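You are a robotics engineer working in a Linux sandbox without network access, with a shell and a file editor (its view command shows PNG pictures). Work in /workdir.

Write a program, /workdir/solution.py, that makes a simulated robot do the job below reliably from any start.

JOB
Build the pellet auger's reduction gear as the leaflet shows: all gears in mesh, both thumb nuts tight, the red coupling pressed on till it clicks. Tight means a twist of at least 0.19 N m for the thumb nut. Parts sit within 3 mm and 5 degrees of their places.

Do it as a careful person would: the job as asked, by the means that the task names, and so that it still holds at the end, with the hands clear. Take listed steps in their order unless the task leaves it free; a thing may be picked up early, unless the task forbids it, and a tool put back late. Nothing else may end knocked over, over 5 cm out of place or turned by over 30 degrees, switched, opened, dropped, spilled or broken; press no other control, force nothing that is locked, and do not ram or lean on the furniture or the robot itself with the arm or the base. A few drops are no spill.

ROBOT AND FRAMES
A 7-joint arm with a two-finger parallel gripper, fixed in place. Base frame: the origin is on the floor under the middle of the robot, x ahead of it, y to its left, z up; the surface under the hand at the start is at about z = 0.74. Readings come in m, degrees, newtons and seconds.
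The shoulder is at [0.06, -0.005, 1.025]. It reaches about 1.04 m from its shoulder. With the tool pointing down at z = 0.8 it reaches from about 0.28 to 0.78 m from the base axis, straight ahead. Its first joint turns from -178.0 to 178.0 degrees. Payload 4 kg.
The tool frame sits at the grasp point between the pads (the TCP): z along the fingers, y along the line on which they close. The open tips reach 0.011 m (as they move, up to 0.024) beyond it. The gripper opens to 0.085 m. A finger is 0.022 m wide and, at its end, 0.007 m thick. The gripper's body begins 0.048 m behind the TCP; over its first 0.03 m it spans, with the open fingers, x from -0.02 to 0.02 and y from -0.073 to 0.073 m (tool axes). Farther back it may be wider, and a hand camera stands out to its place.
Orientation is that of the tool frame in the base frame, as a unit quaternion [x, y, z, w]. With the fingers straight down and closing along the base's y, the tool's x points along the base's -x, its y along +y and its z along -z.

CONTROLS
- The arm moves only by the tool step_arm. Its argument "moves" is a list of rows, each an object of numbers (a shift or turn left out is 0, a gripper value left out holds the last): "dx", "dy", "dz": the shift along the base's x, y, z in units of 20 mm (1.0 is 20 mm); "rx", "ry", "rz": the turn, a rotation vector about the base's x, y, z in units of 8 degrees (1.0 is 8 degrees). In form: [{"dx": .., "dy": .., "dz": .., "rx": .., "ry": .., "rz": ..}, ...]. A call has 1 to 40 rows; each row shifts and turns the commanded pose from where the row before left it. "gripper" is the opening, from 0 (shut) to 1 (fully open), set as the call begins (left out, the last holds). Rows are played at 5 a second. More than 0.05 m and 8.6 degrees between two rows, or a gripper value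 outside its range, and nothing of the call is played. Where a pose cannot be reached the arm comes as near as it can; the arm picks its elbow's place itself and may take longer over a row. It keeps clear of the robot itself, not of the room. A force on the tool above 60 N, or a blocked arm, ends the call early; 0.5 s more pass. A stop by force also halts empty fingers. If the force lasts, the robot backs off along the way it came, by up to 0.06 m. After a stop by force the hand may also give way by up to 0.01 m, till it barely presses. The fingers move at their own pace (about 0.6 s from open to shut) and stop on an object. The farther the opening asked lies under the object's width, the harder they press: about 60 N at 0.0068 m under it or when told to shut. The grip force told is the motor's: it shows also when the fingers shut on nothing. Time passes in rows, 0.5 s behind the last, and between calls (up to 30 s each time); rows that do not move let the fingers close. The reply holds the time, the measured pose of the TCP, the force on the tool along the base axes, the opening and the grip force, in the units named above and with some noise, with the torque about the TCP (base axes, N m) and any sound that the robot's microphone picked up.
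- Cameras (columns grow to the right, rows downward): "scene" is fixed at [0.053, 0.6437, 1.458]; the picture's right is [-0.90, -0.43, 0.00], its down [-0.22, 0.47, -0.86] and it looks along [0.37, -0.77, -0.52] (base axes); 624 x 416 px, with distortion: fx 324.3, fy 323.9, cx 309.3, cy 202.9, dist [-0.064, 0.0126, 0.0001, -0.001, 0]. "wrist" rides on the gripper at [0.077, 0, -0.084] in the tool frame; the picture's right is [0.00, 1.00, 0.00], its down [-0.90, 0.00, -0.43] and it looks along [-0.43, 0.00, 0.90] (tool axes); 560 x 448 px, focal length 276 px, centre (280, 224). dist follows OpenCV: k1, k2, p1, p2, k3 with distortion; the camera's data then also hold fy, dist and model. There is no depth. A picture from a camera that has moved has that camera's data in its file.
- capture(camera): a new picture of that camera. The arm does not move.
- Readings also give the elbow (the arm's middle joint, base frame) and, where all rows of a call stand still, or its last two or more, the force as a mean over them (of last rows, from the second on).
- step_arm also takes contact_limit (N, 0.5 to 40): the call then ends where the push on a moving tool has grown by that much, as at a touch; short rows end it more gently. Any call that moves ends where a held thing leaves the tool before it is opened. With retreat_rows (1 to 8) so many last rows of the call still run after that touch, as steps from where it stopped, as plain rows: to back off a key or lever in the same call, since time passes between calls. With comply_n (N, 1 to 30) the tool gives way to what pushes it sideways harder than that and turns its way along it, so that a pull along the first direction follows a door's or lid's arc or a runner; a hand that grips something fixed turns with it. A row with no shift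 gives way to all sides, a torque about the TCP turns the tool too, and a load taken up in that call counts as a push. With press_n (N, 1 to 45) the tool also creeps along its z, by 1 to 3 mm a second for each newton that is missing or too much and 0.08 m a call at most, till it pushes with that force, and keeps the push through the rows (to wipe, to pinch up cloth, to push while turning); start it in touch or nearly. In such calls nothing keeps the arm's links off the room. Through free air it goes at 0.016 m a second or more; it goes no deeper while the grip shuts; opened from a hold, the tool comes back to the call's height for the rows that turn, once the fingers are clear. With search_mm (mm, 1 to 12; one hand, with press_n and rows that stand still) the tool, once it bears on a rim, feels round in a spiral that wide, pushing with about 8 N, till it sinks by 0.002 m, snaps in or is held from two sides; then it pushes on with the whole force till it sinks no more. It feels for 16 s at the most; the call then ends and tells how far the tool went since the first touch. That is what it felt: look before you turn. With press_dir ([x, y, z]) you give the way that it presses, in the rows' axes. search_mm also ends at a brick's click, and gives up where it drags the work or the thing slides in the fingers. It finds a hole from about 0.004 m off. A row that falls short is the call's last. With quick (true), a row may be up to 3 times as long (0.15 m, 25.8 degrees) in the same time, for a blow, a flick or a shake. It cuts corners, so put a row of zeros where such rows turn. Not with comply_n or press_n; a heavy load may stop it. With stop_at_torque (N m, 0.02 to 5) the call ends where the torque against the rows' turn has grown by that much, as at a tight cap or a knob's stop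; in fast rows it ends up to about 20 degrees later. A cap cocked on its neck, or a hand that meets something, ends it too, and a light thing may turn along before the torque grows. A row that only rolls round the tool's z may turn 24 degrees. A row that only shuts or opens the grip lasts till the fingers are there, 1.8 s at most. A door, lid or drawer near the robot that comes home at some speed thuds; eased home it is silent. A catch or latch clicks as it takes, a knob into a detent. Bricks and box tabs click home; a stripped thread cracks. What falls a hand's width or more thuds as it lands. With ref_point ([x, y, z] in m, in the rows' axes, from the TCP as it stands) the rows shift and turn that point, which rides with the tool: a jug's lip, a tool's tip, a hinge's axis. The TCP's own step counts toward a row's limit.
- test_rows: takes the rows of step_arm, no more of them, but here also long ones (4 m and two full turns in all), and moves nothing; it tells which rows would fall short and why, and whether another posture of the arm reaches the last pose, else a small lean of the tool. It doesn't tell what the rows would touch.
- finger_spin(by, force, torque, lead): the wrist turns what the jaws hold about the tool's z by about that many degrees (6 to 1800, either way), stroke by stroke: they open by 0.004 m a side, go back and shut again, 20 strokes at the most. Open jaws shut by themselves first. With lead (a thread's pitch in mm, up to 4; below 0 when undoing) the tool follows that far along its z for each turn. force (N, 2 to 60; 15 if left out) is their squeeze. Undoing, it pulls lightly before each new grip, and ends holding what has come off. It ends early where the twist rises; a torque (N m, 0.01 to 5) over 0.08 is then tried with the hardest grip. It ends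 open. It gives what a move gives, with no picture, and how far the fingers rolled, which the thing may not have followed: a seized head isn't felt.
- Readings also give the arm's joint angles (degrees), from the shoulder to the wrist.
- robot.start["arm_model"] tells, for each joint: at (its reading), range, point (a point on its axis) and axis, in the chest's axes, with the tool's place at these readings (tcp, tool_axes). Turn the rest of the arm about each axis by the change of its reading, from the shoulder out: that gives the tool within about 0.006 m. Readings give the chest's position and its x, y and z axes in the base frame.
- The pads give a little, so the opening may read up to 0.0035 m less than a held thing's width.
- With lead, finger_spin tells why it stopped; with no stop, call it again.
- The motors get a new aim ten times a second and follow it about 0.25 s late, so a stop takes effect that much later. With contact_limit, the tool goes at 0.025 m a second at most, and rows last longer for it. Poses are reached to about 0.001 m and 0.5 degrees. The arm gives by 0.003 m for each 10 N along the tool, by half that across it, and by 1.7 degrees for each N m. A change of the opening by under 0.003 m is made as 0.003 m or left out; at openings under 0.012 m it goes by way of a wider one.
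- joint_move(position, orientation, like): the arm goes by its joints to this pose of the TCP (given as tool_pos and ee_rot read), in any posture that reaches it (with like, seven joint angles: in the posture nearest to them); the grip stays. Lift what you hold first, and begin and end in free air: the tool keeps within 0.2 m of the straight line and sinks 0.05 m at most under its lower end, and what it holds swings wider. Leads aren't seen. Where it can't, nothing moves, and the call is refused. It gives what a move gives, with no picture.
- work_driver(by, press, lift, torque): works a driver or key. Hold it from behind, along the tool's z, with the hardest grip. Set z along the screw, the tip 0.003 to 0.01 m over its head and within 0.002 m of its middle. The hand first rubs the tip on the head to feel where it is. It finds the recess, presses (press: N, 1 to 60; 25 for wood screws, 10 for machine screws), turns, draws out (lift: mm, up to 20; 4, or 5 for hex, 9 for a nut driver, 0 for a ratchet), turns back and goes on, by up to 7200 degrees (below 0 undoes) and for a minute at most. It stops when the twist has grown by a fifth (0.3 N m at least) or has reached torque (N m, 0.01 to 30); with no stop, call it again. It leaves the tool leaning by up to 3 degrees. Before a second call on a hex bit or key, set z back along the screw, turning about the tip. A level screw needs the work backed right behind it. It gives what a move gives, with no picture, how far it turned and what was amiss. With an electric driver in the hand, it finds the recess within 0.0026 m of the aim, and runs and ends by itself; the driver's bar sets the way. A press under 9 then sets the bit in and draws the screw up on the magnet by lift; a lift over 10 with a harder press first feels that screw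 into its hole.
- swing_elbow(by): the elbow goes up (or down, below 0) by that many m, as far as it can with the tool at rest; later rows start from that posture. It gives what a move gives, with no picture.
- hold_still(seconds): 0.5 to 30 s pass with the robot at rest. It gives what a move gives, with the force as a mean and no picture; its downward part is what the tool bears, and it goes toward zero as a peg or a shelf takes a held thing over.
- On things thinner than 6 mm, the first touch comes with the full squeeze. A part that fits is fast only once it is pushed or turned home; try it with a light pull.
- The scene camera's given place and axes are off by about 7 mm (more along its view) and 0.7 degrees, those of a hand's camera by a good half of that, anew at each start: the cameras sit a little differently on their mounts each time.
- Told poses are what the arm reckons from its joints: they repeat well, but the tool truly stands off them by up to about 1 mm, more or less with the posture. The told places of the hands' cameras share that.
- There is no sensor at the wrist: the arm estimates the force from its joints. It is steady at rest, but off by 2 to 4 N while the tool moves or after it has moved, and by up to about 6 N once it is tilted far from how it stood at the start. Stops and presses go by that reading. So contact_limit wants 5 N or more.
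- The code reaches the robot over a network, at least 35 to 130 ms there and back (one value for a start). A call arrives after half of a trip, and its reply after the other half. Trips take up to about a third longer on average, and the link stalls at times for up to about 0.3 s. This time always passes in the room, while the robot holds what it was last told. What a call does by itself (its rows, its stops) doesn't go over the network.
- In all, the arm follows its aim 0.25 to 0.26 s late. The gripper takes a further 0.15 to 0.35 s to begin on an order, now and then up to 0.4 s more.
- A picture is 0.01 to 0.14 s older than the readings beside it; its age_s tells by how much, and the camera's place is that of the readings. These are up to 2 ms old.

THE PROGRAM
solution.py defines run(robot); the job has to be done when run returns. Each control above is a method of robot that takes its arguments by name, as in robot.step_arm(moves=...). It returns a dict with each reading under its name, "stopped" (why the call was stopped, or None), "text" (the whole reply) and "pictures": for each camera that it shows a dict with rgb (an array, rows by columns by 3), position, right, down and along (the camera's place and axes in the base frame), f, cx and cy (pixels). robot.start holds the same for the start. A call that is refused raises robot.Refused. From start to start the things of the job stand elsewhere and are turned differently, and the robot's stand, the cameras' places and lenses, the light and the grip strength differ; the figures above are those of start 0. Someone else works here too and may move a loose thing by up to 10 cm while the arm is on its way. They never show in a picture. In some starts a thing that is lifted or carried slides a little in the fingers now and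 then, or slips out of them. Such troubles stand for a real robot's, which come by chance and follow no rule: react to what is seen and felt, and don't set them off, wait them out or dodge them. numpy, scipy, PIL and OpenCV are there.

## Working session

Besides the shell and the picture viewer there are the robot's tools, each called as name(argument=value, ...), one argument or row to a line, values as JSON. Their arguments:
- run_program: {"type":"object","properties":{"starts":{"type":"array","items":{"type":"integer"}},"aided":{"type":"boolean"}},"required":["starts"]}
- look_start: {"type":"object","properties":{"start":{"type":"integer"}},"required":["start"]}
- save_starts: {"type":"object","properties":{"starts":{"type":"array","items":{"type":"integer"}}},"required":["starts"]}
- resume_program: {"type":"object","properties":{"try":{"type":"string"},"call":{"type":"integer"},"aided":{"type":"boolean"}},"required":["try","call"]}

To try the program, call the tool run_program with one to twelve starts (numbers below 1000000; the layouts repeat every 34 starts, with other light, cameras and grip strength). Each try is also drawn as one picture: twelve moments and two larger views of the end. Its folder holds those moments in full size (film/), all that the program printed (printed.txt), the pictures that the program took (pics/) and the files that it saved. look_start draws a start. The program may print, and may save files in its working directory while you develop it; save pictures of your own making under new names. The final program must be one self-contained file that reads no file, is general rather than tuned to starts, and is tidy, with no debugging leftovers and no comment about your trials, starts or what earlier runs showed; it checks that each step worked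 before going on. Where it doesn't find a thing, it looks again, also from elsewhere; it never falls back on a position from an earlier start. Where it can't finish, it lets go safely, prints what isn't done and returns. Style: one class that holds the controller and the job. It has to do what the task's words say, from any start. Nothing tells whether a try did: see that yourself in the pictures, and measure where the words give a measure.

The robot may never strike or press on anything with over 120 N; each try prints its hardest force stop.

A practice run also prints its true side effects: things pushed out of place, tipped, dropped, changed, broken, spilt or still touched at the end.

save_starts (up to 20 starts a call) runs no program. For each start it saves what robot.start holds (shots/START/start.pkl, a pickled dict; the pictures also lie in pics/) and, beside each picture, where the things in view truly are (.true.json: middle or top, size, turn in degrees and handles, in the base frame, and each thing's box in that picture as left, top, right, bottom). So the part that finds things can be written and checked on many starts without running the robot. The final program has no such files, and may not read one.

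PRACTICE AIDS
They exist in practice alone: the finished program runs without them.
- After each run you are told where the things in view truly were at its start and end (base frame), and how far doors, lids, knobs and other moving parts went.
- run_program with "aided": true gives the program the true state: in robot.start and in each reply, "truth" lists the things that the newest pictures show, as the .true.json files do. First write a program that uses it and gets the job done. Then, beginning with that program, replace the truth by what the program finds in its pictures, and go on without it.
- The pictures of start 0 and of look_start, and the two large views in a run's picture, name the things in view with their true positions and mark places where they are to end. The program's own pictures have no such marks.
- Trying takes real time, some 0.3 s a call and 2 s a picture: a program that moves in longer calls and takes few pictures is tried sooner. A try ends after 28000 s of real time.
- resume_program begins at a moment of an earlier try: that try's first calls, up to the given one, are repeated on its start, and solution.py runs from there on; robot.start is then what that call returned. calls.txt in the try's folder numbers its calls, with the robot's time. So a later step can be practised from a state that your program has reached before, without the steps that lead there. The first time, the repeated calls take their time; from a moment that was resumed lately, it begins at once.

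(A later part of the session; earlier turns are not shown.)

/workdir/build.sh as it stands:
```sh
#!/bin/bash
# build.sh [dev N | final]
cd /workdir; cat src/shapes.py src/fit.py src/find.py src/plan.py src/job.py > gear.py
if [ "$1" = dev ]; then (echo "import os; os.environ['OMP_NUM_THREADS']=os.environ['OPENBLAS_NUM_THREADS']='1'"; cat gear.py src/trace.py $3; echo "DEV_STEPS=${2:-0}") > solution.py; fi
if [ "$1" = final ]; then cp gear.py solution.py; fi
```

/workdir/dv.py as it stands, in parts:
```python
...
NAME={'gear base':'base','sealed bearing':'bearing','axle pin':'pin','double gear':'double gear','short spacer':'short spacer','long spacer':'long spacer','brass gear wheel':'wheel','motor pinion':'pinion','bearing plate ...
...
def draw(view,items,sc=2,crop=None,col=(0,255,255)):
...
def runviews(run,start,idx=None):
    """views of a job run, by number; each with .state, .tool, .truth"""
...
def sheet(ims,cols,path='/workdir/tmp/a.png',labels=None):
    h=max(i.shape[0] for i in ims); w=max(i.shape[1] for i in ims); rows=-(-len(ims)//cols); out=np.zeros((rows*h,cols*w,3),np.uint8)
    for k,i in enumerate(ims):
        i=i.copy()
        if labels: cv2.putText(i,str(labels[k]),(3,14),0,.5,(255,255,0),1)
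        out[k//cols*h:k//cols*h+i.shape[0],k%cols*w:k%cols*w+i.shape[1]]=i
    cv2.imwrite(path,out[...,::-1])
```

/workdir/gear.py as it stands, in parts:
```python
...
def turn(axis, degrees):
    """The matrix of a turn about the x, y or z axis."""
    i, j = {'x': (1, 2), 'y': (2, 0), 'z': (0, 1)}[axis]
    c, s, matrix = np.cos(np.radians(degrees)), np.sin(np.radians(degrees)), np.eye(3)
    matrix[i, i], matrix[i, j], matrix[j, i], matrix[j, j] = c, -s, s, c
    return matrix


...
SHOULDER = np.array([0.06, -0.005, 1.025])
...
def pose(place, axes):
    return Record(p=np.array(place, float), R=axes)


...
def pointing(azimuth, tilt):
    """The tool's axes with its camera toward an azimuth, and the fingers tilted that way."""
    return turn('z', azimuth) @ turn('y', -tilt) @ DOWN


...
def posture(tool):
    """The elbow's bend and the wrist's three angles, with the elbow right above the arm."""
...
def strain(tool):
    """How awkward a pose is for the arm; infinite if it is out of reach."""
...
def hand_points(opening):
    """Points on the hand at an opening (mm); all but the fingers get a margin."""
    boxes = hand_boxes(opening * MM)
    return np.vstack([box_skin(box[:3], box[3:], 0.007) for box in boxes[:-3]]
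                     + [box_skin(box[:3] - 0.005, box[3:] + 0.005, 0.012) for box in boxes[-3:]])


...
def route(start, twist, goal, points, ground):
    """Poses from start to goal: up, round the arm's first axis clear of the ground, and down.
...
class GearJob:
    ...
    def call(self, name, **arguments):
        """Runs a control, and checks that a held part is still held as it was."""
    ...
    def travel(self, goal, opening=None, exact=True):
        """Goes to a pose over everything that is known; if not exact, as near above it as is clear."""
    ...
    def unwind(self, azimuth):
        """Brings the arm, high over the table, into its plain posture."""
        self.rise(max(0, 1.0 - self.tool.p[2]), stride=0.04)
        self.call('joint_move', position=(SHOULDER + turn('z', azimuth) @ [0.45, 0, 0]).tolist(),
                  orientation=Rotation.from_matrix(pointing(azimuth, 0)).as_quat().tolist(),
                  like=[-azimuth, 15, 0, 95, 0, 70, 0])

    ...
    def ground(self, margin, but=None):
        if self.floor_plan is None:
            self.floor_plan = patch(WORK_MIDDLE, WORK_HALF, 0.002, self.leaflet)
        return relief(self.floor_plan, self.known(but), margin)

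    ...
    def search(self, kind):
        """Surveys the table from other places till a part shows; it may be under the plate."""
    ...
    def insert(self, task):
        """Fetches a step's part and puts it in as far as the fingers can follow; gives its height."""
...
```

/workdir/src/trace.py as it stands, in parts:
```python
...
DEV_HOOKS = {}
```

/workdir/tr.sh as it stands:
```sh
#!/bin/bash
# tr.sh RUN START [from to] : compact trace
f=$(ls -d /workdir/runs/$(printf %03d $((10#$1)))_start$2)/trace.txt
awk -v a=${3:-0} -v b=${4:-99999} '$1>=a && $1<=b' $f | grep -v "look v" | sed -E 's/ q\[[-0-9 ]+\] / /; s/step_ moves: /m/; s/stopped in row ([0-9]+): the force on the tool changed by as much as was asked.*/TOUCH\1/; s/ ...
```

View /workdir/tmp/a.png

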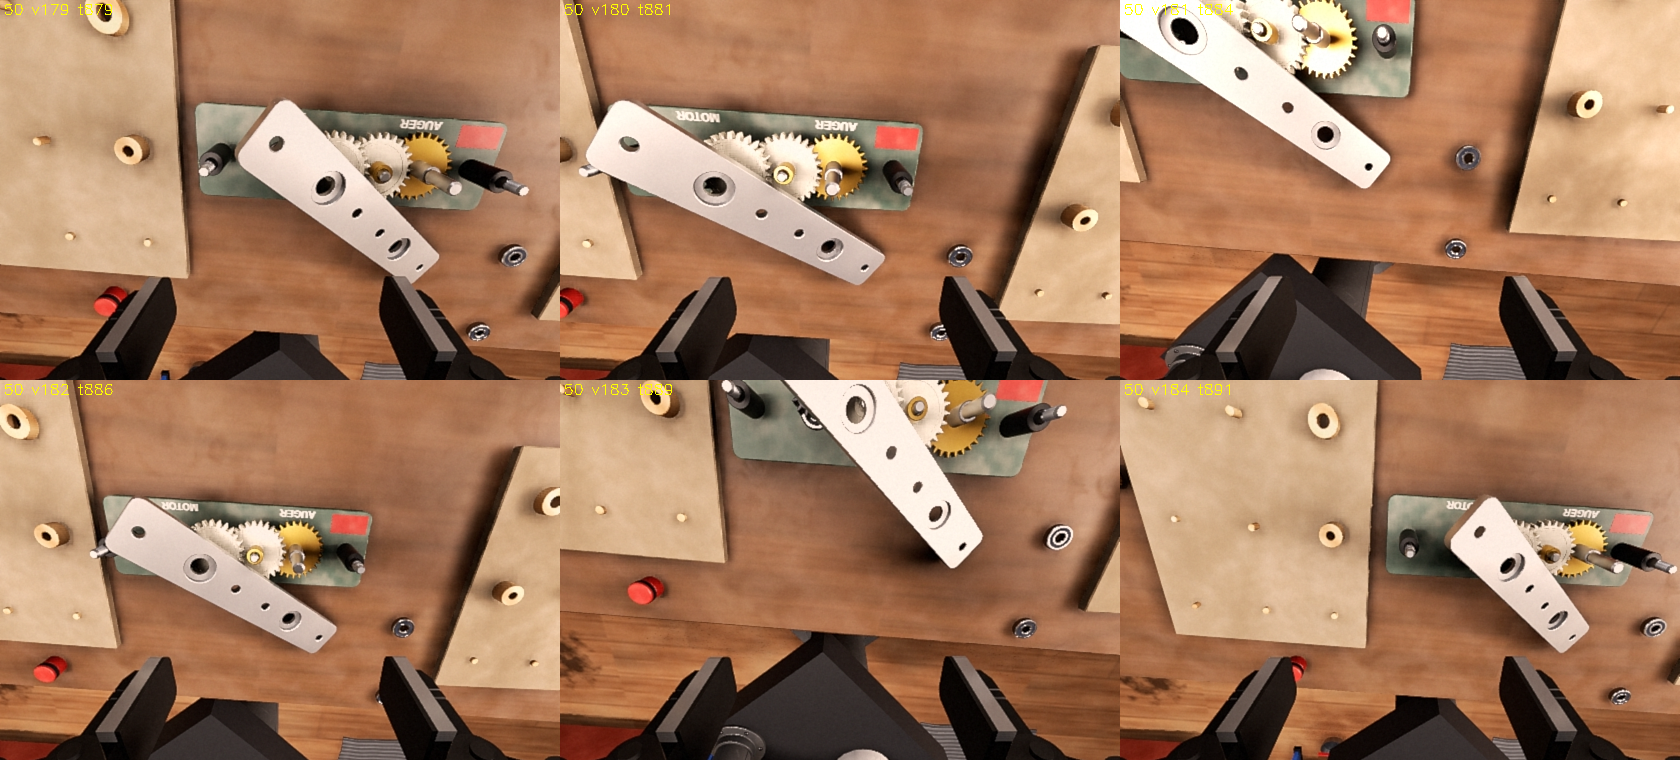

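```bash
cd /workdir && cat > tmp/hook1.py <<'EOF'
def _h(j):
    r = j.robot.r
    def rows(poses):
        out, last = [], j.aim
        for g in poses:
            v = np.r_[(g.p - last.p) / 0.02, Rotation.from_matrix(g.R @ last.R.T).as_rotvec(degrees=True) / 8].tolist()
            out.append(dict(zip(('dx', 'dy', 'dz', 'rx', 'ry', 'rz'), v))); last = g
        return out
    j.unwind(0)
    for az, roll, tilt, out, z in ((0, 90, -45, .5, .95), (20, -90, -45, .45, .95), (40, 120, -50, .5, .95), (0, 60, -45, .4, .95), (0, 90, 70, .38, .95), (10, 0, 55, .65, .9)):
        goal = pose(SHOULDER * [1, 1, 0] + turn('z', az) @ [out, 0, z], pointing(az + roll, tilt))
        P = route(j.aim, j.joints[4] + j.joints[6], goal, hand_points(85), j.ground(.016))
        t = _tm.time(); a = r.test_rows(moves=rows(P)); print('TEST', len(P), round(_tm.time() - t, 2), {k: v for k, v in a.items() if k != 'pictures'})
        try: j.travel(goal)
        except Setback as e: print(e)
        print('model', np.round(posture(goal)), 'joints', j.joints, j.time)
        j.call('swing_elbow', by=0.3); print('  swung', j.joints, j.time, (j.tool.p - goal.p) * 1e3, j.stopped)
        j.call('swing_elbow', by=0.3); print('  swung', j.joints, j.time, (j.tool.p - goal.p) * 1e3, j.stopped)
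    a = r.test_rows(moves=[{'dx': 10}, {'dx': 10}, {'dz': 1}]); print(a)
DEV_HOOKS[1020] = _h
EOF
./build.sh dev 0 tmp/hook1.py; cat > tmp/pf.py <<'EOF'
import re,glob,sys
import numpy as np
for f in sorted(glob.glob('/workdir/runs/02[456]_start*/trace.txt')):
    out=[];on=0
    for l in open(f):
        w=l.split()
        if len(w)<2: continue
        if w[1]=='attempt': k=l.split('<')[1].split('>')[0].split(); k=k[0][0]+('-' if k[1][0]=='-' else '+')+k[2] if k[0] in('bearing','coupling') else k[0]
        if w[1]=='push' and w[2]!='->': on=1;Z=[];Fz=[]
        elif w[1]=='push':
            on=0; s=''
            for i in range(1,len(Z)):
                if Z[i-1]-Z[i]>.0009 and Fz[i-1]>20: s+=f' {Fz[i-1]:.0f}N/{(Z[i-1]-Z[i])*1e3:.0f}'
            if s: out.append(k+s)
        elif on and w[1][0]=='.':
            Z.append(float(re.search(r' p\[([^\]]*)\]',l).group(1).split()[2])); Fz.append(float(re.search(r' F\[([^\]]*)\]',l).group(1).split()[2]))
    if out: print(f.split('/')[-2],' | '.join(out)[:260])
EOF
python3 tmp/pf.py
```

```text
Traceback (most recent call last):
  File "/workdir/tmp/pf.py", line 14, in <module>
    if s: out.append(k+s)
                     ^
NameError: name 'k' is not defined
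```

run_program(
  starts=[1020],
  aided=true,
)

```text
start 1020: the program ran to its end; ended at 27 s after 11 calls; force stops 0; side effects: none; picture: runs/027_start1020/film.png
truly, at the start (base frame, m): gear base middle [0.509, -0.116, 0.779], turned 64.0 degrees; sealed bearing middle [0.542, 0.076, 0.756], turned -140.0 degrees; sealed bearing middle [0.373, 0.229, 0.756], turned 58.0 degrees; axle pin middle [0.433, 0.091, 0.78], turned -89.0 degrees; double gear middle [0.251, 0.244, 0.753], turned -24.0 degrees; short spacer middle [0.473, 0.266, 0.758], turned 179.0 degrees; long spacer middle [0.665, 0.008, 0.76], turned 94.0 degrees; sealed bearing middle [0.357, -0.494, 0.752], turned 17.0 degrees; sealed bearing middle [0.56, -0.426, 0.756], turned -28.0 degrees; axle pin middle [0.526, -0.358, 0.78], turned -99.0 degrees; double gear middle [0.272, -0.192, 0.758], turned -140.0 degrees; long spacer middle [0.632, -0.265, 0.76], turned -116.0 degrees; brass gear wheel middle [0.349, -0.082, 0.788], turned -121.0 degrees; motor pinion middle [0.473, -0.404, 0.787], turned -100.0 degrees; bearing plate middle [0.337, -0.12, 0.745], turned -101.0 degrees; thumb nut middle [0.353, 0.018, 0.748], turned 56.0 degrees
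truly, at the end (base frame, m): gear base middle [0.509, -0.116, 0.779], turned 64.0 degrees; sealed bearing middle [0.542, 0.076, 0.756], turned -140.0 degrees; sealed bearing middle [0.373, 0.229, 0.756], turned 58.0 degrees; axle pin middle [0.433, 0.091, 0.78], turned -89.0 degrees; double gear middle [0.251, 0.244, 0.753], turned -24.0 degrees; short spacer middle [0.473, 0.266, 0.758], turned 179.0 degrees; long spacer middle [0.665, 0.008, 0.76], turned 94.0 degrees; sealed bearing middle [0.357, -0.494, 0.752], turned 17.0 degrees; sealed bearing middle [0.56, -0.426, 0.756], turned -28.0 degrees; axle pin middle [0.526, -0.358, 0.78], turned -99.0 degrees; double gear middle [0.272, -0.192, 0.758], turned -140.0 degrees; long spacer middle [0.632, -0.265, 0.76], turned -116.0 degrees; brass gear wheel middle [0.349, -0.082, 0.788], turned -121.0 degrees; motor pinion middle [0.473, -0.404, 0.787], turned -100.0 degrees; bearing plate middle [0.337, -0.12, 0.745], turned -101.0 degrees; thumb nut middle [0.353, 0.018, 0.748], turned 56.0 degrees
8], 'size': [0.008, 0.008, 0.057], 'yaw': -89.0, 'tilt': 0, 'foot_top_z': [0.752, 0.809]}, {'name': 'double gear', 'centre': [0.251, 0.244, 0.753], 'size': [0.057, 0.058, 0.027], 'yaw': -24.0, 'tilt': 0, 'foot_top_z': [0.74, 0.767]}, {'name': 'short spacer', 'centre': [0.473, 0.266, 0.758], 'size': [0.015, 0.014, 0.013], 'yaw': 179.0, 'tilt': 0, 'foot_top_z': [0.752, 0.765]}, {'name': 'long spacer', 'centre': [0.665, 0.008, 0.76], 'size': [0.018, 0.017, 0.041], 'yaw': 94.0, 'tilt': 0, 'foot_top_z': [0.74, 0.781]}, {'name': 'sealed bearing', 'centre': [0.357, -0.494, 0.752], 'size': [0.026, 0.026, 0.008], 'yaw': 17.0, 'tilt': 50, 'foot_top_z': [0.737, 0.767]}, {'name': 'sealed bearing', 'centre': [0.56, -0.426, 0.756],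 'size': [0.026, 0.026, 0.008], 'yaw': -28.0, 'tilt': 0, 'foot_top_z': [0.752, 0.76]}, {'name': 'axle pin', 'centre': [0.526, -0.358, 0.78], 'size': [0.008, 0.008, 0.057], 'yaw': -99.0, 'tilt': 0, 'foot_top_z': [0.752, 0.809]}, {'name': 'double gear', 'centre': [0.272, -0.192, 0.758], 'size': [0.057, 0.058, 0.027], 'yaw': -140.0, 'tilt': 42, 'foot_top_z': [0.726, 0.79]}, {'name': 'long spacer', 'centre': [0.632, -0.265, 0.76], 'size': [0.018, 0.017, 0.041], 'yaw': -116.0, 'tilt': 0, 'foot_top_z': [0.74, 0.781]}, {'name': 'brass gear wheel', 'centre': [0.349, -0.082, 0.788], 'size': [0.057, 0.058, 0.077], 'yaw': -121.0, 'tilt': 0, 'foot_top_z': [0.75, 0.827]}, {'name': 'motor pinion', 'centre': [0.473, -0.404, 0.787], 'size': [0.025, 0.025, 0.07], 'yaw': -100.0, 'tilt': 0, 'foot_top_z': [0.752, 0.823]}, {'name': 'bearing plate', 'centre': [0.337, -0.12, 0.745], 'size': [0.25, 0.046, 0.01], 'yaw': -101.0, 'tilt': 0, 'foot_top_z': [0.74, 0.75]}, {'name': 'thumb nut', 'centre': [0.353, 0.018, 0.748], 'size': [0.026, 0.026, 0.017], 'yaw': 56.0, 'tilt': 0, 'foot_top_z': [0.74, 0.757]}]}
model [ 91. -40.  79. -46.] joints [-4.6, 36.7, 3.2, 91.0, -41.4, 80.6, -44.5] 25.1
  swung [-4.6, 36.7, 3.2, 91.0, -41.4, 80.5, -44.5] 26.0 [0.4383 0.2909 1.    ] 
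  swung [-4.6, 36.7, 3.2, 91.0, -41.4, 80.5, -44.5] 26.9 [0.4383 0.2909 1.    ] 
s(P)); print('TEST', len(P), round(_tm.time() - t, 2), {k: v for k, v in a.items() if k != 'pictures'})
                        ~~~~~~~~~~~^^^^^^^^^^^^^^^
           ~~~~~~~~~~~~^^
Refused: the rows must be a list of 1 to 40 entries

sim 27 real 23 cpu 0 MB 110
```

```bash
cd /workdir && cut -c1-330 runs/027_start1020/printed.txt | head -20; sed -i 's/    out=\[\];on=0/    out=[];on=0;k="?"/' tmp/pf.py; python3 tmp/pf.py
```

```text
TEST 21 0.47 {'stopped': None, 'text': 'every row is in reach', 'every row is in reach': '', 'truth': [{'name': 'gear base', 'centre': [0.509, -0.116, 0.779], 'size': [0.264, 0.08, 0.079], 'yaw': 64.0, 'tilt': 0, 'foot_top_z': [0.74, 0.819]}, {'name': 'sealed bearing', 'centre': [0.542, 0.076, 0.756], 'size': [0.026, 0.026, 0.00
model [81. 41. 82. 51.] joints [21.3, 41.4, -2.9, 81.5, 42.6, 82.0, 50.6] 15.0
  swung [21.3, 41.4, -2.9, 81.4, 42.6, 82.0, 50.6] 15.9 [-0.7 -0.3  0.9] 
  swung [21.3, 41.4, -2.9, 81.4, 42.6, 82.0, 50.6] 16.8 [-0.7 -0.3  0.8] 
TEST 36 0.17 {'stopped': None, 'text': 'every row is in reach', 'every row is in reach': '', 'truth': [{'name': 'gear base', 'centre': [0.509, -0.116, 0.779], 'size': [0.264, 0.08, 0.079], 'yaw': 64.0, 'tilt': 0, 'foot_top_z': [0.74, 0.819]}, {'name': 'sealed bearing', 'centre': [0.542, 0.076, 0.756], 'size': [0.026, 0.026, 0.00
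model [ 91. -40.  79. -46.] joints [-4.6, 36.7, 3.2, 91.0, -41.4, 80.6, -44.5] 25.1
  swung [-4.6, 36.7, 3.2, 91.0, -41.4, 80.5, -44.5] 26.0 [0.4383 0.2909 1.    ] 
  swung [-4.6, 36.7, 3.2, 91.0, -41.4, 80.5, -44.5] 26.9 [0.4383 0.2909 1.    ] 
s(P)); print('TEST', len(P), round(_tm.time() - t, 2), {k: v for k, v in a.items() if k != 'pictures'})
                        ~~~~~~~~~~~^^^^^^^^^^^^^^^
           ~~~~~~~~~~~~^^
Refused: the rows must be a list of 1 to 40 entries

sim 27 real 23 cpu 0 MB 110
024_start0 ? 20N/2 20N/1 20N/2 20N/1 20N/2 | ? 22N/3 | ? 23N/4
024_start13 ? 23N/1 | ? 38N/3 | ? 31N/4
024_start4 ? 22N/2 22N/1 22N/3 22N/2 21N/2 | ? 51N/3 | ? 33N/4
024_start6 ? 25N/2 27N/1 | ? 25N/2 | ? 23N/1 23N/1 24N/1 24N/1 24N/1 23N/1 22N/1 22N/2 22N/1 | ? 24N/1 | ? 20N/2 24N/2 | ? 24N/2 26N/2 26N/2 25N/3 25N/2 | ? 34N/3
024_start9 ? 20N/1 22N/1 23N/2 23N/1 24N/1 24N/2 24N/1 | ? 21N/1 26N/4 | ? 25N/1 | ? 28N/3 29N/2 30N/1 32N/2 32N/5 | ? 21N/4
026_start36 b-11 21N/1 | b+11 24N/1
026_start46 b+11 21N/4 | b-62 22N/1 21N/2 21N/1 22N/1 21N/2 22N/1 22N/1 21N/2 20N/2 | b-62 30N/3 | c-72.5 33N/4
026_start54 b-11 22N/1 29N/1 | b+11 22N/1 | b-62 23N/1 | b-62 27N/1 29N/3 29N/3 28N/2 29N/2 30N/2 29N/2 37N/3 | b+62 23N/1 24N/2 25N/2 24N/1 24N/1 | b+62 22N/1 24N/1 | c-72.5 30N/4
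026_start55 b+11 50N/3
026_start58 b+11 24N/1 | b-62 24N/4 | b+62 25N/1 23N/1 22N/3 22N/2 22N/2 | b+62 23N/2 24N/2 | c-72.5 21N/4
026_start62 b-11 30N/1 | b-62 22N/4 | b+62 20N/1 | b+62 20N/1 | c-72.5 27N/5
026_start67 b-11 22N/1 | b+11 20N/1 | b-62 24N/1 23N/1 24N/1 23N/1 24N/1 25N/1 25N/1 | b-62 24N/1 24N/3 38N/3 | b+62 20N/1 | b+62 24N/1 27N/2 26N/3 27N/2 | b+62 26N/1 | c-72.5 21N/4
026_start69 b-62 21N/2 24N/1 24N/1 24N/1 | b-62 21N/1 23N/3 25N/3 25N/2 24N/3 22N/2 | b+62 25N/1 | b+62 28N/3 28N/3 30N/2 30N/1 | b+62 28N/1 | c-72.5 34N/4
026_start71 b+62 33N/3 | c-72.5 31N/4
026_start73 b-11 26N/1 | b-62 21N/1 20N/1 21N/1 | b-62 20N/1 | b+62 28N/3
026_start76 b+11 22N/1 | b-62 20N/1 20N/1 | b+62 22N/1 25N/1 | b+62 26N/2 26N/3 28N/2 | b+62 26N/1 | c-72.5 27N/4
```

```bash
cd /workdir && cat > tmp/hook1.py <<'EOF'
def _h(j):
    r = j.robot.r
    def rows(poses):
        out, last = [], j.aim
        for g in poses:
            v = np.r_[(g.p - last.p) / 0.02, Rotation.from_matrix(g.R @ last.R.T).as_rotvec(degrees=True) / 8].tolist()
            out.append(dict(zip(('dx', 'dy', 'dz', 'rx', 'ry', 'rz'), v))); last = g
        return out
    print(j.joints)
    j.call('swing_elbow', by=0.3); print('  swung', j.joints, j.time, j.stopped)
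    j.unwind(0)
    for az, roll, tilt, out, z in ((40, 120, -50, .5, .95), (0, 60, -45, .4, .95), (30, 0, 20, .65, .9), (0, -100, -50, .45, .86), (30, 0, 20, .65, .9), (0, 135, -55, .45, .86), (0, 90, 70, .38, .85), (10, 0, 55, .65, .9), (10, 0, 55, .5, .85), (10, 0, 55, .4, .85)):
        goal = pose(SHOULDER * [1, 1, 0] + turn('z', az) @ [out, 0, z + .05], pointing(az + roll, tilt))
        P = route(j.aim, j.joints[4] + j.joints[6], goal, hand_points(85), j.ground(.016))
        t = _tm.time(); a = r.test_rows(moves=rows(P[::-2][::-1])); print('TEST', len(P), {k: v for k, v in a.items() if k not in ('pictures', 'truth')} if 'every row' not in a['text'] else 'ok')
        try: j.travel(goal)
        except Setback as e: print(e)
        print('model', np.round(posture(goal)), round(strain(goal), 2), 'joints', np.round(j.joints), j.time)
        j.call('swing_elbow', by=0.3); print('  swung', np.round(j.joints), j.time, (j.tool.p - goal.p) * 1e3, j.stopped)
DEV_HOOKS[1020] = _h
EOF
./build.sh dev 0 tmp/hook1.py
```

```text
(no output)
```

run_program(
  starts=[1020],
)

```text
start 1020: the program ran to its end; ended at 76 s after 33 calls; force stops 0; side effects: none; picture: runs/028_start1020/film.png
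truly, at the start (base frame, m): gear base middle [0.509, -0.116, 0.779], turned 64.0 degrees; sealed bearing middle [0.542, 0.076, 0.756], turned -140.0 degrees; sealed bearing middle [0.373, 0.229, 0.756], turned 58.0 degrees; axle pin middle [0.433, 0.091, 0.78], turned -89.0 degrees; double gear middle [0.251, 0.244, 0.753], turned -24.0 degrees; short spacer middle [0.473, 0.266, 0.758], turned 179.0 degrees; long spacer middle [0.665, 0.008, 0.76], turned 94.0 degrees; sealed bearing middle [0.357, -0.494, 0.752], turned 17.0 degrees; sealed bearing middle [0.56, -0.426, 0.756], turned -28.0 degrees; axle pin middle [0.526, -0.358, 0.78], turned -99.0 degrees; double gear middle [0.272, -0.192, 0.758], turned -140.0 degrees; long spacer middle [0.632, -0.265, 0.76], turned -116.0 degrees; brass gear wheel middle [0.349, -0.082, 0.788], turned -121.0 degrees; motor pinion middle [0.473, -0.404, 0.787], turned -100.0 degrees; bearing plate middle [0.337, -0.12, 0.745], turned -101.0 degrees; thumb nut middle [0.353, 0.018, 0.748], turned 56.0 degrees
truly, at the end (base frame, m): gear base middle [0.509, -0.116, 0.779], turned 64.0 degrees; sealed bearing middle [0.542, 0.076, 0.756], turned -140.0 degrees; sealed bearing middle [0.373, 0.229, 0.756], turned 58.0 degrees; axle pin middle [0.433, 0.091, 0.78], turned -89.0 degrees; double gear middle [0.251, 0.244, 0.753], turned -24.0 degrees; short spacer middle [0.473, 0.266, 0.758], turned 179.0 degrees; long spacer middle [0.665, 0.008, 0.76], turned 94.0 degrees; sealed bearing middle [0.357, -0.494, 0.752], turned 17.0 degrees; double gear middle [0.272, -0.192, 0.758], turned -140.0 degrees; brass gear wheel middle [0.349, -0.082, 0.788], turned -121.0 degrees; bearing plate middle [0.337, -0.12, 0.745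], turned -101.0 degrees; thumb nut middle [0.353, 0.018, 0.748], turned 56.0 degrees; drive coupling middle [0.506, 0.322, 0.752], turned 39.0 degrees; parts board middle [0.431, 0.169, 0.754], turned -89.0 degrees; leaflet middle [0.814, -0.021, 0.873], turned -91.0 degrees
[-33.6, 23.2, -60.1, 84.4, 20.1, 84.0, 153.4]
  swung [-18.2, 16.6, -33.9, 84.8, 9.3, 81.4, 163.9] 1.7 
TEST 30 ok
model [103.  58.  65.  58.] 0.83 joints [ 54.  28. -20. 103.  65.  72.  54.] 18.6
  swung [ 54.  28. -20. 103.  65.  72.  54.] 19.5 [ 0.1778  0.2062 -0.3   ] 
TEST 22 ok
model [ 78.  27. 101.  36.] 0.93 joints [ 21.  38.   2.  78.  27. 100.  37.] 25.0
  swung [ 21.  38.   2.  78.  27. 100.  37.] 25.9 [ 0.  -0.1 -0.7] 
TEST 15 ok
model [75. -0. 48.  0.] 0.25 joints [27. 37. -5. 76.  4. 48. -2.] 30.1
  swung [27. 37. -5. 76.  4. 48. -2.] 31.0 [ 0.0835 -0.3     0.4   ] 
TEST 27 ok
model [100. -50.  71. -40.] 0.77 joints [-29.  40.   2. 100. -50.  72. -39.] 37.5
  swung [-29.  40.   2. 100. -50.  72. -39.] 38.4 [-0.5  0.6  0.6] 
TEST 27 ok
model [75. -0. 48.  0.] 0.25 joints [27. 37. -5. 75.  4. 48. -2.] 45.0
  swung [27. 37. -5. 75.  4. 48. -2.] 45.9 [0.2835 0.3    0.7   ] 
TEST 22 ok
model [129.  87.  53.  24.] 0.89 joints [ 49.  32.  22. 130.  86.  41.  26.] 51.4
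  swung [ 38.  31.   7. 130.  87.  49.  25.] 52.8 [ 0.4 -0.2  0.5] 
TEST 24 ok
model [100. -48.  88. 158.] inf joints [-70.  70. -58.  98.  -9.  66. 118.] 59.0
  swung [-44.  53. -10.  99. -43.  84. 153.] 61.4 [-0.3 -0.1 -0.1] 
TEST 25 ok
model [114.  -0. -20.  -0.] 0.69 joints [  27.   32.   25.  115. -150.   24.  144.] 67.7
  swung [  19.   31.   13.  115. -162.   21.  159.] 69.1 [-0.125  -0.3713  0.2   ] 
TEST 8 ok
model [143.  -0. -48.   0.] inf joints [  42.   36.   46.  145. -155.   54.  148.] 71.9
  swung [  21.   30.   16.  144. -171.   49.  169.] 73.7 [ 0.0961 -0.1241 -0.6   ] 
TEST 6 {'stopped': None, 'text': 'would fall short: row 1, 2, 3 (row 1: joint 4, 5, 7 at its end (1 is at the shoulder); short by 0.017 m and 0.0 degrees; no clear posture reaches the last pose from here; it does with the tool turned by [17.0, 3.0, 25.0] degrees about the base axes)', 'would fall short': 'row 1, 2, 3 (row 1: joint 4, 5, 7 at its end (1 is at the shoulder); short by 0.017 m and 0.0 degrees; no clear posture reaches the last pose from here; it does with the tool turned by [17.0, 3.0, 25.0] degrees about the base axes)'}
the arm fell short of a pose
model [162.  -0. -69.   0.] inf joints [  14.   29.    7.  145. -175.   49.  175.] 75.0
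  swung [  14.   29.    7.  145. -175.   49.  175.] 75.9 [90.8769 16.1407  0.1   ] 
sim 76 real 64 cpu 1 MB 110
```

```bash
cd /workdir && cut -c1-400 runs/028_start1020/printed.txt | head -40
```

```text
[-33.6, 23.2, -60.1, 84.4, 20.1, 84.0, 153.4]
  swung [-18.2, 16.6, -33.9, 84.8, 9.3, 81.4, 163.9] 1.7 
TEST 30 ok
model [103.  58.  65.  58.] 0.83 joints [ 54.  28. -20. 103.  65.  72.  54.] 18.6
  swung [ 54.  28. -20. 103.  65.  72.  54.] 19.5 [ 0.1778  0.2062 -0.3   ] 
TEST 22 ok
model [ 78.  27. 101.  36.] 0.93 joints [ 21.  38.   2.  78.  27. 100.  37.] 25.0
  swung [ 21.  38.   2.  78.  27. 100.  37.] 25.9 [ 0.  -0.1 -0.7] 
TEST 15 ok
model [75. -0. 48.  0.] 0.25 joints [27. 37. -5. 76.  4. 48. -2.] 30.1
  swung [27. 37. -5. 76.  4. 48. -2.] 31.0 [ 0.0835 -0.3     0.4   ] 
TEST 27 ok
model [100. -50.  71. -40.] 0.77 joints [-29.  40.   2. 100. -50.  72. -39.] 37.5
  swung [-29.  40.   2. 100. -50.  72. -39.] 38.4 [-0.5  0.6  0.6] 
TEST 27 ok
model [75. -0. 48.  0.] 0.25 joints [27. 37. -5. 75.  4. 48. -2.] 45.0
  swung [27. 37. -5. 75.  4. 48. -2.] 45.9 [0.2835 0.3    0.7   ] 
TEST 22 ok
model [129.  87.  53.  24.] 0.89 joints [ 49.  32.  22. 130.  86.  41.  26.] 51.4
  swung [ 38.  31.   7. 130.  87.  49.  25.] 52.8 [ 0.4 -0.2  0.5] 
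TEST 24 ok
model [100. -48.  88. 158.] inf joints [-70.  70. -58.  98.  -9.  66. 118.] 59.0
  swung [-44.  53. -10.  99. -43.  84. 153.] 61.4 [-0.3 -0.1 -0.1] 
TEST 25 ok
model [114.  -0. -20.  -0.] 0.69 joints [  27.   32.   25.  115. -150.   24.  144.] 67.7
  swung [  19.   31.   13.  115. -162.   21.  159.] 69.1 [-0.125  -0.3713  0.2   ] 
TEST 8 ok
model [143.  -0. -48.   0.] inf joints [  42.   36.   46.  145. -155.   54.  148.] 71.9
  swung [  21.   30.   16.  144. -171.   49.  169.] 73.7 [ 0.0961 -0.1241 -0.6   ] 
TEST 6 {'stopped': None, 'text': 'would fall short: row 1, 2, 3 (row 1: joint 4, 5, 7 at its end (1 is at the shoulder); short by 0.017 m and 0.0 degrees; no clear posture reaches the last pose from here; it does with the tool turned by [17.0, 3.0, 25.0] degrees about the base axes)', 'would fall short': 'row 1, 2, 3 (row 1: joint 4, 5, 7 at its end (1 is at the shoulder); short by 0.017 m and 0.0
the arm fell short of a pose
model [162.  -0. -69.   0.] inf joints [  14.   29.    7.  145. -175.   49.  175.] 75.0
  swung [  14.   29.    7.  145. -175.   49.  175.] 75.9 [90.8769 16.1407  0.1   ] 
sim 76 real 64 cpu 1 MB 110
```

```bash
cd /workdir && W=210 ./tr.sh 26 50 255 305 | grep -v 'g: 1 ' | head -50; cat tmp/gp.py
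```

```text
 255.8     .154 m2 p[.4125 .3325 .7825] F[-5.9 -7.5 52.9] w.0 
 256.8     .155 m2 p[.4125 .3324 .7825] F[-5.1 -6.1 54.1] w.0 
 259.1     .156 m9 p[.4122 .3337 .7825] e[-.4 1.1 -.5] .9 F[.7 -1.1 .8] w.0 
 259.1    push -> .7825
 259.1   press_home -> 10.28
 259.1  bring_home -> True
 259.1 attempt <bearing 57.5 11> 0
 259.1  inspect <bearing [.2875 .1928 .7429] t0 m.57 q1.94>
 265.3   find_parts [bearing] -> [<bearing [.2878 .1931 .7424] t0 m.62 q2.22>]
 265.3  inspect -> <bearing [.2878 .1931 .7424] t0 m.62 q2.22>
 265.3  plan  -> <plan c1.64 skew0 tilt0 held[-0. -0. 27.1] w26 lift2.0 q[133. -0. 15. 4.] goal[.3292 .412 .751] gt0 q[96. 0. 40. 34.]>
 265.3  pick <bearing [.2878 .1931 .7424] t0 m.62 q2.22>
 268.6   .161 m9, g: .42 p[.2877 .1925 .7997] e[-.1 -.6 .2] .3 F[.3 -1. .5] w.0356 
 269.4   .163 m1 p[.2881 .1928 .7953] e[.4 -.4 -.2] .5 F[1. -1.5 1.5] w.0356 
 271.2   .164 m6, cl: 8 p[.2881 .193 .77] e[.4 -.2 .5] .1 F[.6 -.2 .9] w.0356 
 272.1   .165 m2 p[.2881 .193 .77] e[.4 -.2 .5] .1 F[.7 -.3 1.2] w.0356 
 273.4   .166 m1, g: .0 p[.2883 .1933 .7717] F[1.1 .2 4.4] w.0 
 273.4   !! the fingers did not close on the bearing
 273.4 attempt <bearing 57.5 11> 1
 273.4  free_hand 
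 275.0   .167 m1, g: .09 p[.2884 .1934 .7721] F[1.5 .4 1.8] w.008 
 276.2   .168 m3 p[.2877 .1931 .81] e[-.6 -.2 -1.8] .1 F[.3 -1.2 1.4] w.008 
 276.2  free_hand -> True
 276.2  search_near [.2884 .1933 .7517]
 287.0   check_base [v58,v59,v60,v61] -> True <base [.3719 .3718 .74] t0 y136.6 m.68>
 287.0   find_parts [bearing] -> [<bearing [.2873 .1936 .7419] t0 m.66 q2.24>]
 287.0  loose [<plate [.4667 .4154 .7406] t0 y139.0 m.71>,<wheel [.2672 .2843 .7415] t0 m.67 q2.06>,<double gear [.5832 .2036 .7526] t0 m.57 q1.68>,<double gear [.3906 .587 .7405] t0 m.54 q1.67>,<bearing [.3779
 287.0  inspect <bearing [.2873 .1936 .7419] t0 m.66 q2.24>
 293.4   find_parts [bearing] -> [<bearing [.2873 .1934 .7423] t0 m.61 q2.20>]
 293.4  inspect -> <bearing [.2873 .1934 .7423] t0 m.61 q2.20>
 293.4  plan  -> <plan c1.69 skew0 tilt0 held[0. 0. 27.1] w26 lift2.0 q[133. -0. 15. -26.] goal[.3301 .4113 .751] gt0 q[96. 0. 40. -55.]>
 293.4  pick <bearing [.2873 .1934 .7423] t0 m.61 q2.20>
 296.6   .181 m9, g: .42 p[.2873 .1927 .7991] e[-0. -.7 -.2] .6 F[1.1 .1 2.] w.0356 
 297.5   .183 m1 p[.2884 .1934 .7953] e[.8 .1 -.1] .3 F[.2 -.8 1.7] w.0356 
 299.2   .184 m6, cl: 8 p[.2882 .1935 .7694] e[.6 .2 0.] .3 F[2.3 -.2 1.9] w.0356 
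 300.2   .185 m2 p[.2878 .1934 .7696] e[.2 .1 .2] .3 F[2.6 -.2 .9] w.0356 
 301.5   .186 m1, g: .0 p[.288 .1936 .7718] F[1.9 -.7 5.2] w.0 
 301.5   !! the fingers did not close on the bearing
 301.5 attempt <bearing 57.5 11> 2
 301.5  free_hand 
 303.1   .187 m1, g: .09 p[.2879 .1935 .7722] F[2.1 -.5 2.6] w.008 
 304.2   .188 m3 p[.2879 .1932 .8087] e[-.1 -.4 -3.2] .1 F[.3 -.4 .1] w.008 
 304.2  free_hand -> True
 304.2  search_near [.288 .1937 .7518]
import re,sys,glob,numpy as np
for d in sorted(glob.glob('/workdir/runs/02[346]_start*')):
    L=open(d+'/trace.txt').read().split('\n'); out=[]; P=[]
    for i,l in enumerate(L):
        m=re.search(r' pick <bearing \[([^]]*)\] t[012] ',l)
        if m:
            z=float(m.group(1).split()[2]); f=min((.74,.75,.752),key=lambda f:abs(z-f-.0007))
            pl=L[i-1]; 
            if 'skew0 ' not in pl: continue
            for k in range(i,min(i+14,len(L))):
                if 'gripper: 0.0 ' in L[k] or 'gripper: 0 ' in L[k]:
                    g=lambda s:np.array(re.search(r' p\[([^]]*)\]',s).group(1).split(),float)
                    w=float(re.search(r' w([\d.]+)',L[k]).group(1)); a,b=g(L[k-1]),g(L[k])
                    out.append('%.1f%s'%((a[2]-f-.0241)*1e3,'' if w>.02 else 'X(%+.1f)'%((b[2]-a[2])*1e3))); break
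        m=re.search(r'press_home -> ([\d.]+)',l)
        if m: P.append(m.group(1)[:4])
    print(d[-11:],' '.join(out),'| P',' '.join(P[:2]))
```

```bash
cd /workdir && cat > tmp/odd.py <<'EOF'
import re,sys,glob
for d in sorted(glob.glob('/workdir/runs/%s_start*'%sys.argv[1])):
    L=open(d+'/trace.txt').read().split('\n'); out=[]
    for i,l in enumerate(L):
        m=re.search(r' pick <([a-z ]+) \[([^]]*)\] t(\d+)',l)
        if m:
            p=re.search(r'c([\d.]+) skew(\d+) tilt(\d+).*gt(\d+)',L[i-1])
            if int(m.group(3))>6 or (p and int(p.group(2))>15):
                res='ok'
                for k in range(i+1,len(L)):
                    if '!!' in L[k]: res=L[k].split('!!')[1][:32]; break
                    if ' attempt ' in L[k] or ' pick <' in L[k]: break
                out.append(f'{l.split()[0]} {m.group(1)} t{m.group(3)} c{p.group(1)} sk{p.group(2)} tl{p.group(3)} gt{p.group(4)}{" ASIDE" if "set_aside" in L[i-2] else ""}: {res}')
    if out: print(d[-11:],' | '.join(out))
EOF
python3 tmp/odd.py '02[346]'
```

```text
023_start13 883.3 plate t0 c0.97 sk20 tl20 gt0:  the base is no longer where it  | 1031.0 plate t0 c0.89 sk20 tl20 gt0:  the base is no longer where it 
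/023_start3 302.1 short spacer t89 c3.76 sk80 tl9 gt15 ASIDE: ok | 492.7 double gear t179 c7.40 sk110 tl69 gt80 ASIDE: ok
/023_start4 873.7 long spacer t90 c2.91 sk40 tl50 gt0: ok | 1271.9 plate t0 c0.98 sk20 tl20 gt0:  the base is no longer where it 
/023_start6 384.7 short spacer t16 c1.95 sk20 tl4 gt0: ok | 494.8 double gear t0 c1.91 sk30 tl30 gt0: ok
/023_start7 368.2 wheel t0 c1.62 sk20 tl20 gt0:  the wheel does not go in | 685.8 long spacer t0 c1.14 sk20 tl20 gt0: ok | 8025.5 plate t12 c5.46 sk20 tl31 gt0:  the plate is no longer where it | 8317.3 plate t13 c5.09 sk20 tl32 gt0:  the plate is no longer where it
/023_start9 326.7 wheel t48 c0.91 sk0 tl48 gt0: ok | 626.0 plate t0 c0.97 sk20 tl20 gt0:  the base is no longer where it 
/024_start0 361.0 double gear t43 c0.98 sk40 tl3 gt0 ASIDE: ok | 775.3 bearing t54 c2.61 sk0 tl54 gt0: ok | 1062.8 nut t180 c10.00 sk120 tl60 gt80 ASIDE: ok | 1093.6 nut t89 c1.58 sk40 tl49 gt0 ASIDE: ok
024_start21 182.3 bearing t0 c1.08 sk20 tl20 gt0 ASIDE: ok
024_start24 135.9 bearing t90 c1.26 sk20 tl70 gt15 ASIDE:  the bearing is no longer where  | 175.1 bearing t90 c1.26 sk20 tl70 gt15 ASIDE:  the fingers did not close on th | 221.3 bearing t90 c1.23 sk20 tl70 gt15 ASIDE:  the fingers did not close on th | 267.1 bearing t91 c1.44 sk20 tl69 gt15 ASIDE:  the fingers did not close on th | 312.5 bearing t90 c1.42 sk20 tl70 gt15 ASIDE:  the fingers did not close on th | 357.1 bearing t90 c1.37 sk20 tl70 gt15 ASIDE:  the fingers did not close on th | 403.2 bearing t90 c1.37 sk20 tl70 gt15 ASIDE:  the bearing is no longer where  | 442.4 bearing t90 c1.30 sk20 tl70 gt15 ASIDE:  the fingers did not close on th | 487.4 bearing t90 c1.24 sk20 tl70 gt15 ASIDE:  the fingers did not close on th | 533.0 bearing t90 c1.42 sk20 tl70 gt15 ASIDE:  the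 fingers did not close on th
/024_start4 660.2 bearing t1 c1.29 sk20 tl20 gt0 ASIDE: ok | 773.0 bearing t0 c1.88 sk20 tl20 gt0 ASIDE: ok
/024_start6 405.9 double gear t2 c1.94 sk30 tl31 gt0: ok | 683.9 plate t0 c0.74 sk20 tl20 gt0: ok
/024_start9 353.4 wheel t47 c0.91 sk0 tl47 gt0: ok
026_start36 211.2 bearing t19 c1.90 sk0 tl19 gt0:  the fingers did not close on th | 302.0 bearing t74 c3.65 sk70 tl4 gt30 ASIDE:  the bearing is no longer where  | 337.3 bearing t74 c4.02 sk70 tl4 gt30 ASIDE:  the bearing is no longer where  | 373.3 bearing t74 c5.11 sk70 tl4 gt30 ASIDE:  the bearing is no longer where  | 704.8 pinion t90 c3.70 sk70 tl20 gt0:  the pinion slipped from the fin | 742.0 pinion t90 c4.12 sk70 tl20 gt0:  the pinion does not sit in its  | 828.4 pinion t90 c3.65 sk70 tl20 gt0:  the arm fell short of a pose
026_start46 366.9 wheel t47 c1.17 sk10 tl37 gt0: ok | 404.8 double gear t42 c2.75 sk30 tl15 gt0:  the double gear does not go in
026_start50 749.7 long spacer t90 c2.17 sk20 tl70 gt0: ok
026_start55 204.1 bearing t0 c1.17 sk20 tl20 gt0 ASIDE: ok | 326.7 short spacer t0 c2.70 sk30 tl30 gt0: ok | 766.5 bearing t0 c2.95 sk60 tl60 gt0 ASIDE: ok | 1084.1 nut t7 c0.24 sk0 tl7 gt0:  the nut slipped from the finger | 1404.4 coupling t180 c7.42 sk110 tl70 gt90 ASIDE:  the arm fell short of a pose
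026_start58 630.7 plate t17 c1.56 sk20 tl22 gt0: ok | 669.0 bearing t0 c1.04 sk20 tl20 gt0 ASIDE: ok
026_start62 211.0 bearing t50 c0.91 sk40 tl10 gt15 ASIDE: ok | 411.0 wheel t21 c3.71 sk50 tl30 gt0: ok | 550.4 long spacer t1 c1.09 sk20 tl21 gt0: ok | 787.8 bearing t39 c1.44 sk30 tl19 gt0 ASIDE: ok | 878.1 nut t64 c1.53 sk60 tl4 gt0 ASIDE: ok
026_start67 200.7 bearing t56 c2.23 sk50 tl6 gt0 ASIDE: ok | 392.4 short spacer t109 c8.90 sk70 tl1 gt90 ASIDE:  the fingers did not close on th | 521.2 wheel t21 c0.57 sk0 tl21 gt0: ok | 730.0 short spacer t81 c8.07 sk80 tl1 gt90 ASIDE:  the fingers did not close on th | 757.2 short spacer t74 c3.15 sk20 tl54 gt0:  the short spacer does not sit i | 822.3 short spacer t67 c4.10 sk60 tl7 gt0: ok
026_start69 209.0 bearing t44 c2.34 sk50 tl12 gt15 ASIDE: ok
026_start71 608.3 short spacer t106 c4.54 sk60 tl14 gt0: ok | 1064.9 bearing t46 c2.32 sk50 tl12 gt15 ASIDE: ok
026_start73 204.6 bearing t47 c1.22 sk10 tl37 gt0 ASIDE:  the fingers did not close on th | 233.6 bearing t25 c2.59 sk0 tl25 gt0:  the bearing slipped from the fi | 275.2 bearing t51 c1.75 sk50 tl1 gt15 ASIDE:  the bearing slipped from the fi | 313.9 bearing t0 c3.08 sk30 tl30 gt0 ASIDE:  the fingers did not close on th | 545.5 wheel t21 c0.67 sk10 tl11 gt0: ok | 717.1 long spacer t0 c1.07 sk20 tl20 gt0: ok
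026_start76 436.0 wheel t21 c2.36 sk50 tl29 gt0: ok | 472.0 double gear t0 c1.22 sk20 tl20 gt0: ok
```

```bash
cd /workdir && W=200 ./tr.sh 26 73 195 350 | grep -E 'inspect ->|plan|pick|g: .0 |!!|fit_held|TOUCH|set_down' | cut -c1-190; grep -n 'look v' runs/026_start73/trace.txt | awk '$2>195 && $2<330 {printf "%s:%s ", $2,$4}'
```

```text
 204.6  inspect -> <bearing [.2262 .4643 .7506] t47 m.60 q1.66>
 204.6  plan  -> None
 204.6   plan  -> <plan c1.22 skew10 tilt37 held[-.5 0. 26.2] w26 lift.0 q[55. 19. 90. 28.] goal[.294 .494 .74] gt0 q[97. 2. 28. -7.]>
 204.6   pick <bearing [.2262 .4643 .7506] t47 m.60 q1.66>
 214.9    .128 m1, g: .0 p[.218 .4804 .7711] F[-2.2 -1.1 -1.2] w.0 stopped in row 1: the held thing left the tool; the commanded pose is now the measured one
 214.9    !! the fingers did not close on the bearing
 233.6  inspect -> <bearing [.2511 .4608 .7468] t25 m.68 q2.35>
 233.6  plan  -> <plan c2.59 skew0 tilt25 held[.1 0. 27.2] w26 lift1.8 q[69. -16. 73. -30.] goal[.4279 .424 .751] gt0 q[80. 0. 50. 17.]>
 233.6  pick <bearing [.2511 .4608 .7468] t25 m.68 q2.35>
 242.9   .148 m1, g: .0 p[.2618 .4652 .7721] F[-1.4 -2.5 -.2] w.0248 
 245.7   fit_held v61 -> <held bearing [.2 0. 27.3] a-.0 m.80>
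 247.3   !! the bearing slipped from the fingers
 275.2  inspect -> <bearing [.2824 .2388 .7517] t51 m.56 q1.50>
 275.2  plan  -> None
 275.2   plan  -> <plan c1.75 skew50 tilt1 held[9.3 -0. 24.3] w26 lift.0 q[131. 1. 17. -25.] goal[.3917 .257 .7433] gt15 q[90. 28. 64. 29.]>
 275.2   pick <bearing [.2824 .2388 .7517] t51 m.56 q1.50>
 284.4    .181 m1, g: .0 p[.2736 .2344 .7754] F[-3.5 -1.3 -1.8] w.0256 
 287.2    fit_held v73 -> <held bearing [9.5 0. 23.6] a50.0 m.89>
 287.2   set_down <bearing [.3917 .257 .7433] t15>
 291.4    !! the bearing slipped from the fingers
 313.9  inspect -> <bearing [.2543 .5172 .7408] t0 m.64 q2.19>
 313.9  plan  -> None
 313.9   plan  -> <plan c3.08 skew30 tilt30 held[-6.5 -0. 27.3] w26 lift.0 q[59. 24. 78. -137.] goal[.34 .396 .74] gt0 q[130. 11. -20. -4.]>
 313.9   pick <bearing [.2543 .5172 .7408] t0 m.64 q2.19>
 325.7    .207 m1, g: .0 p[.2477 .5252 .772] F[-2.2 .6 1.3] w.0 
 325.7    !! the fingers did not close on the bearing
 346.6  inspect -> <bearing [.2594 .514 .7404] t1 m.64 q2.25>
 346.6  plan  -> <plan c2.38 skew0 tilt1 held[-0. 0. 27.1] w26 lift2.0 q[81. -0. 48. 70.] goal[.4279 .4239 .751] gt0 q[80. 0. 50. 47.]>
 346.6  pick <bearing [.2594 .514 .7404] t1 m.64 q2.25>
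199.6:v49 202.2:v50 204.6:v51 210.2:v52 220.9:v53 223.4:v54 225.8:v55 228.3:v56 231.1:v57 233.6:v58 238.0:v59 242.9:v60 245.7:v61 253.6:v62 256.0:v63 258.4:v64 260.9:v65 263.3:v66 265.7:v67 268.2:v68 272.2:v69 275.2:v70 279.7:v71 284.4:v72 287.2:v73 299.1:v74 301.5:v75 303.9:v76 306.4:v77 311.4:v78 313.9:v79 320.8:v80 
```

```bash
cd /workdir && cat > tmp/z.py <<'EOF'
"""z.py RUN start v,v,.. x y z : zoomed crops round a point, with known things drawn on every second"""
import sys; sys.path.insert(0,'/workdir')
from dv import *
run,s=int(sys.argv[1]),int(sys.argv[2]); ims=[]; lab=[]
for a in sys.argv[3:]:
    vs,P=a.split('@'); P=np.array(P.split(','),float); idx=[int(x) for x in vs.split(',')]; V=runviews(run,s,idx)
    for n in idx:
        ims.append(draw(V[n],[],3,(P,50))); lab.append(f'v{n}')
        T=[t for t in V[n].truth or [] if np.linalg.norm(np.array(t['centre'])-P)<.04 and t['name'] in NAME]
        print(n,[(NAME[t['name']],t['centre'],t['tilt']) for t in T])
sheet(ims,min(5,len(ims)),labels=lab)
EOF
python3 tmp/z.py 26 73 50,51,52@.226,.464,.752 57,58,59,60@.251,.461,.75 69,70,71@.282,.239,.752 78,79,80@.254,.517,.744
```

```text
50 [('bearing', [0.225, 0.468, 0.751], 44)]
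51 [('bearing', [0.225, 0.468, 0.751], 44)]
52 [('bearing', [0.225, 0.468, 0.751], 44)]
57 [('bearing', [0.253, 0.462, 0.749], 30)]
58 [('bearing', [0.253, 0.462, 0.749], 30)]
59 [('bearing', [0.253, 0.462, 0.749], 30)]
60 [('bearing', [0.253, 0.462, 0.749], 30)]
69 [('bearing', [0.28, 0.238, 0.752], 47)]
70 [('bearing', [0.28, 0.238, 0.752], 47)]
71 [('bearing', [0.28, 0.238, 0.752], 47)]
78 [('bearing', [0.255, 0.518, 0.744], 0)]
79 [('bearing', [0.255, 0.518, 0.744], 0)]
80 [('bearing', [0.255, 0.518, 0.744], 0)]
```

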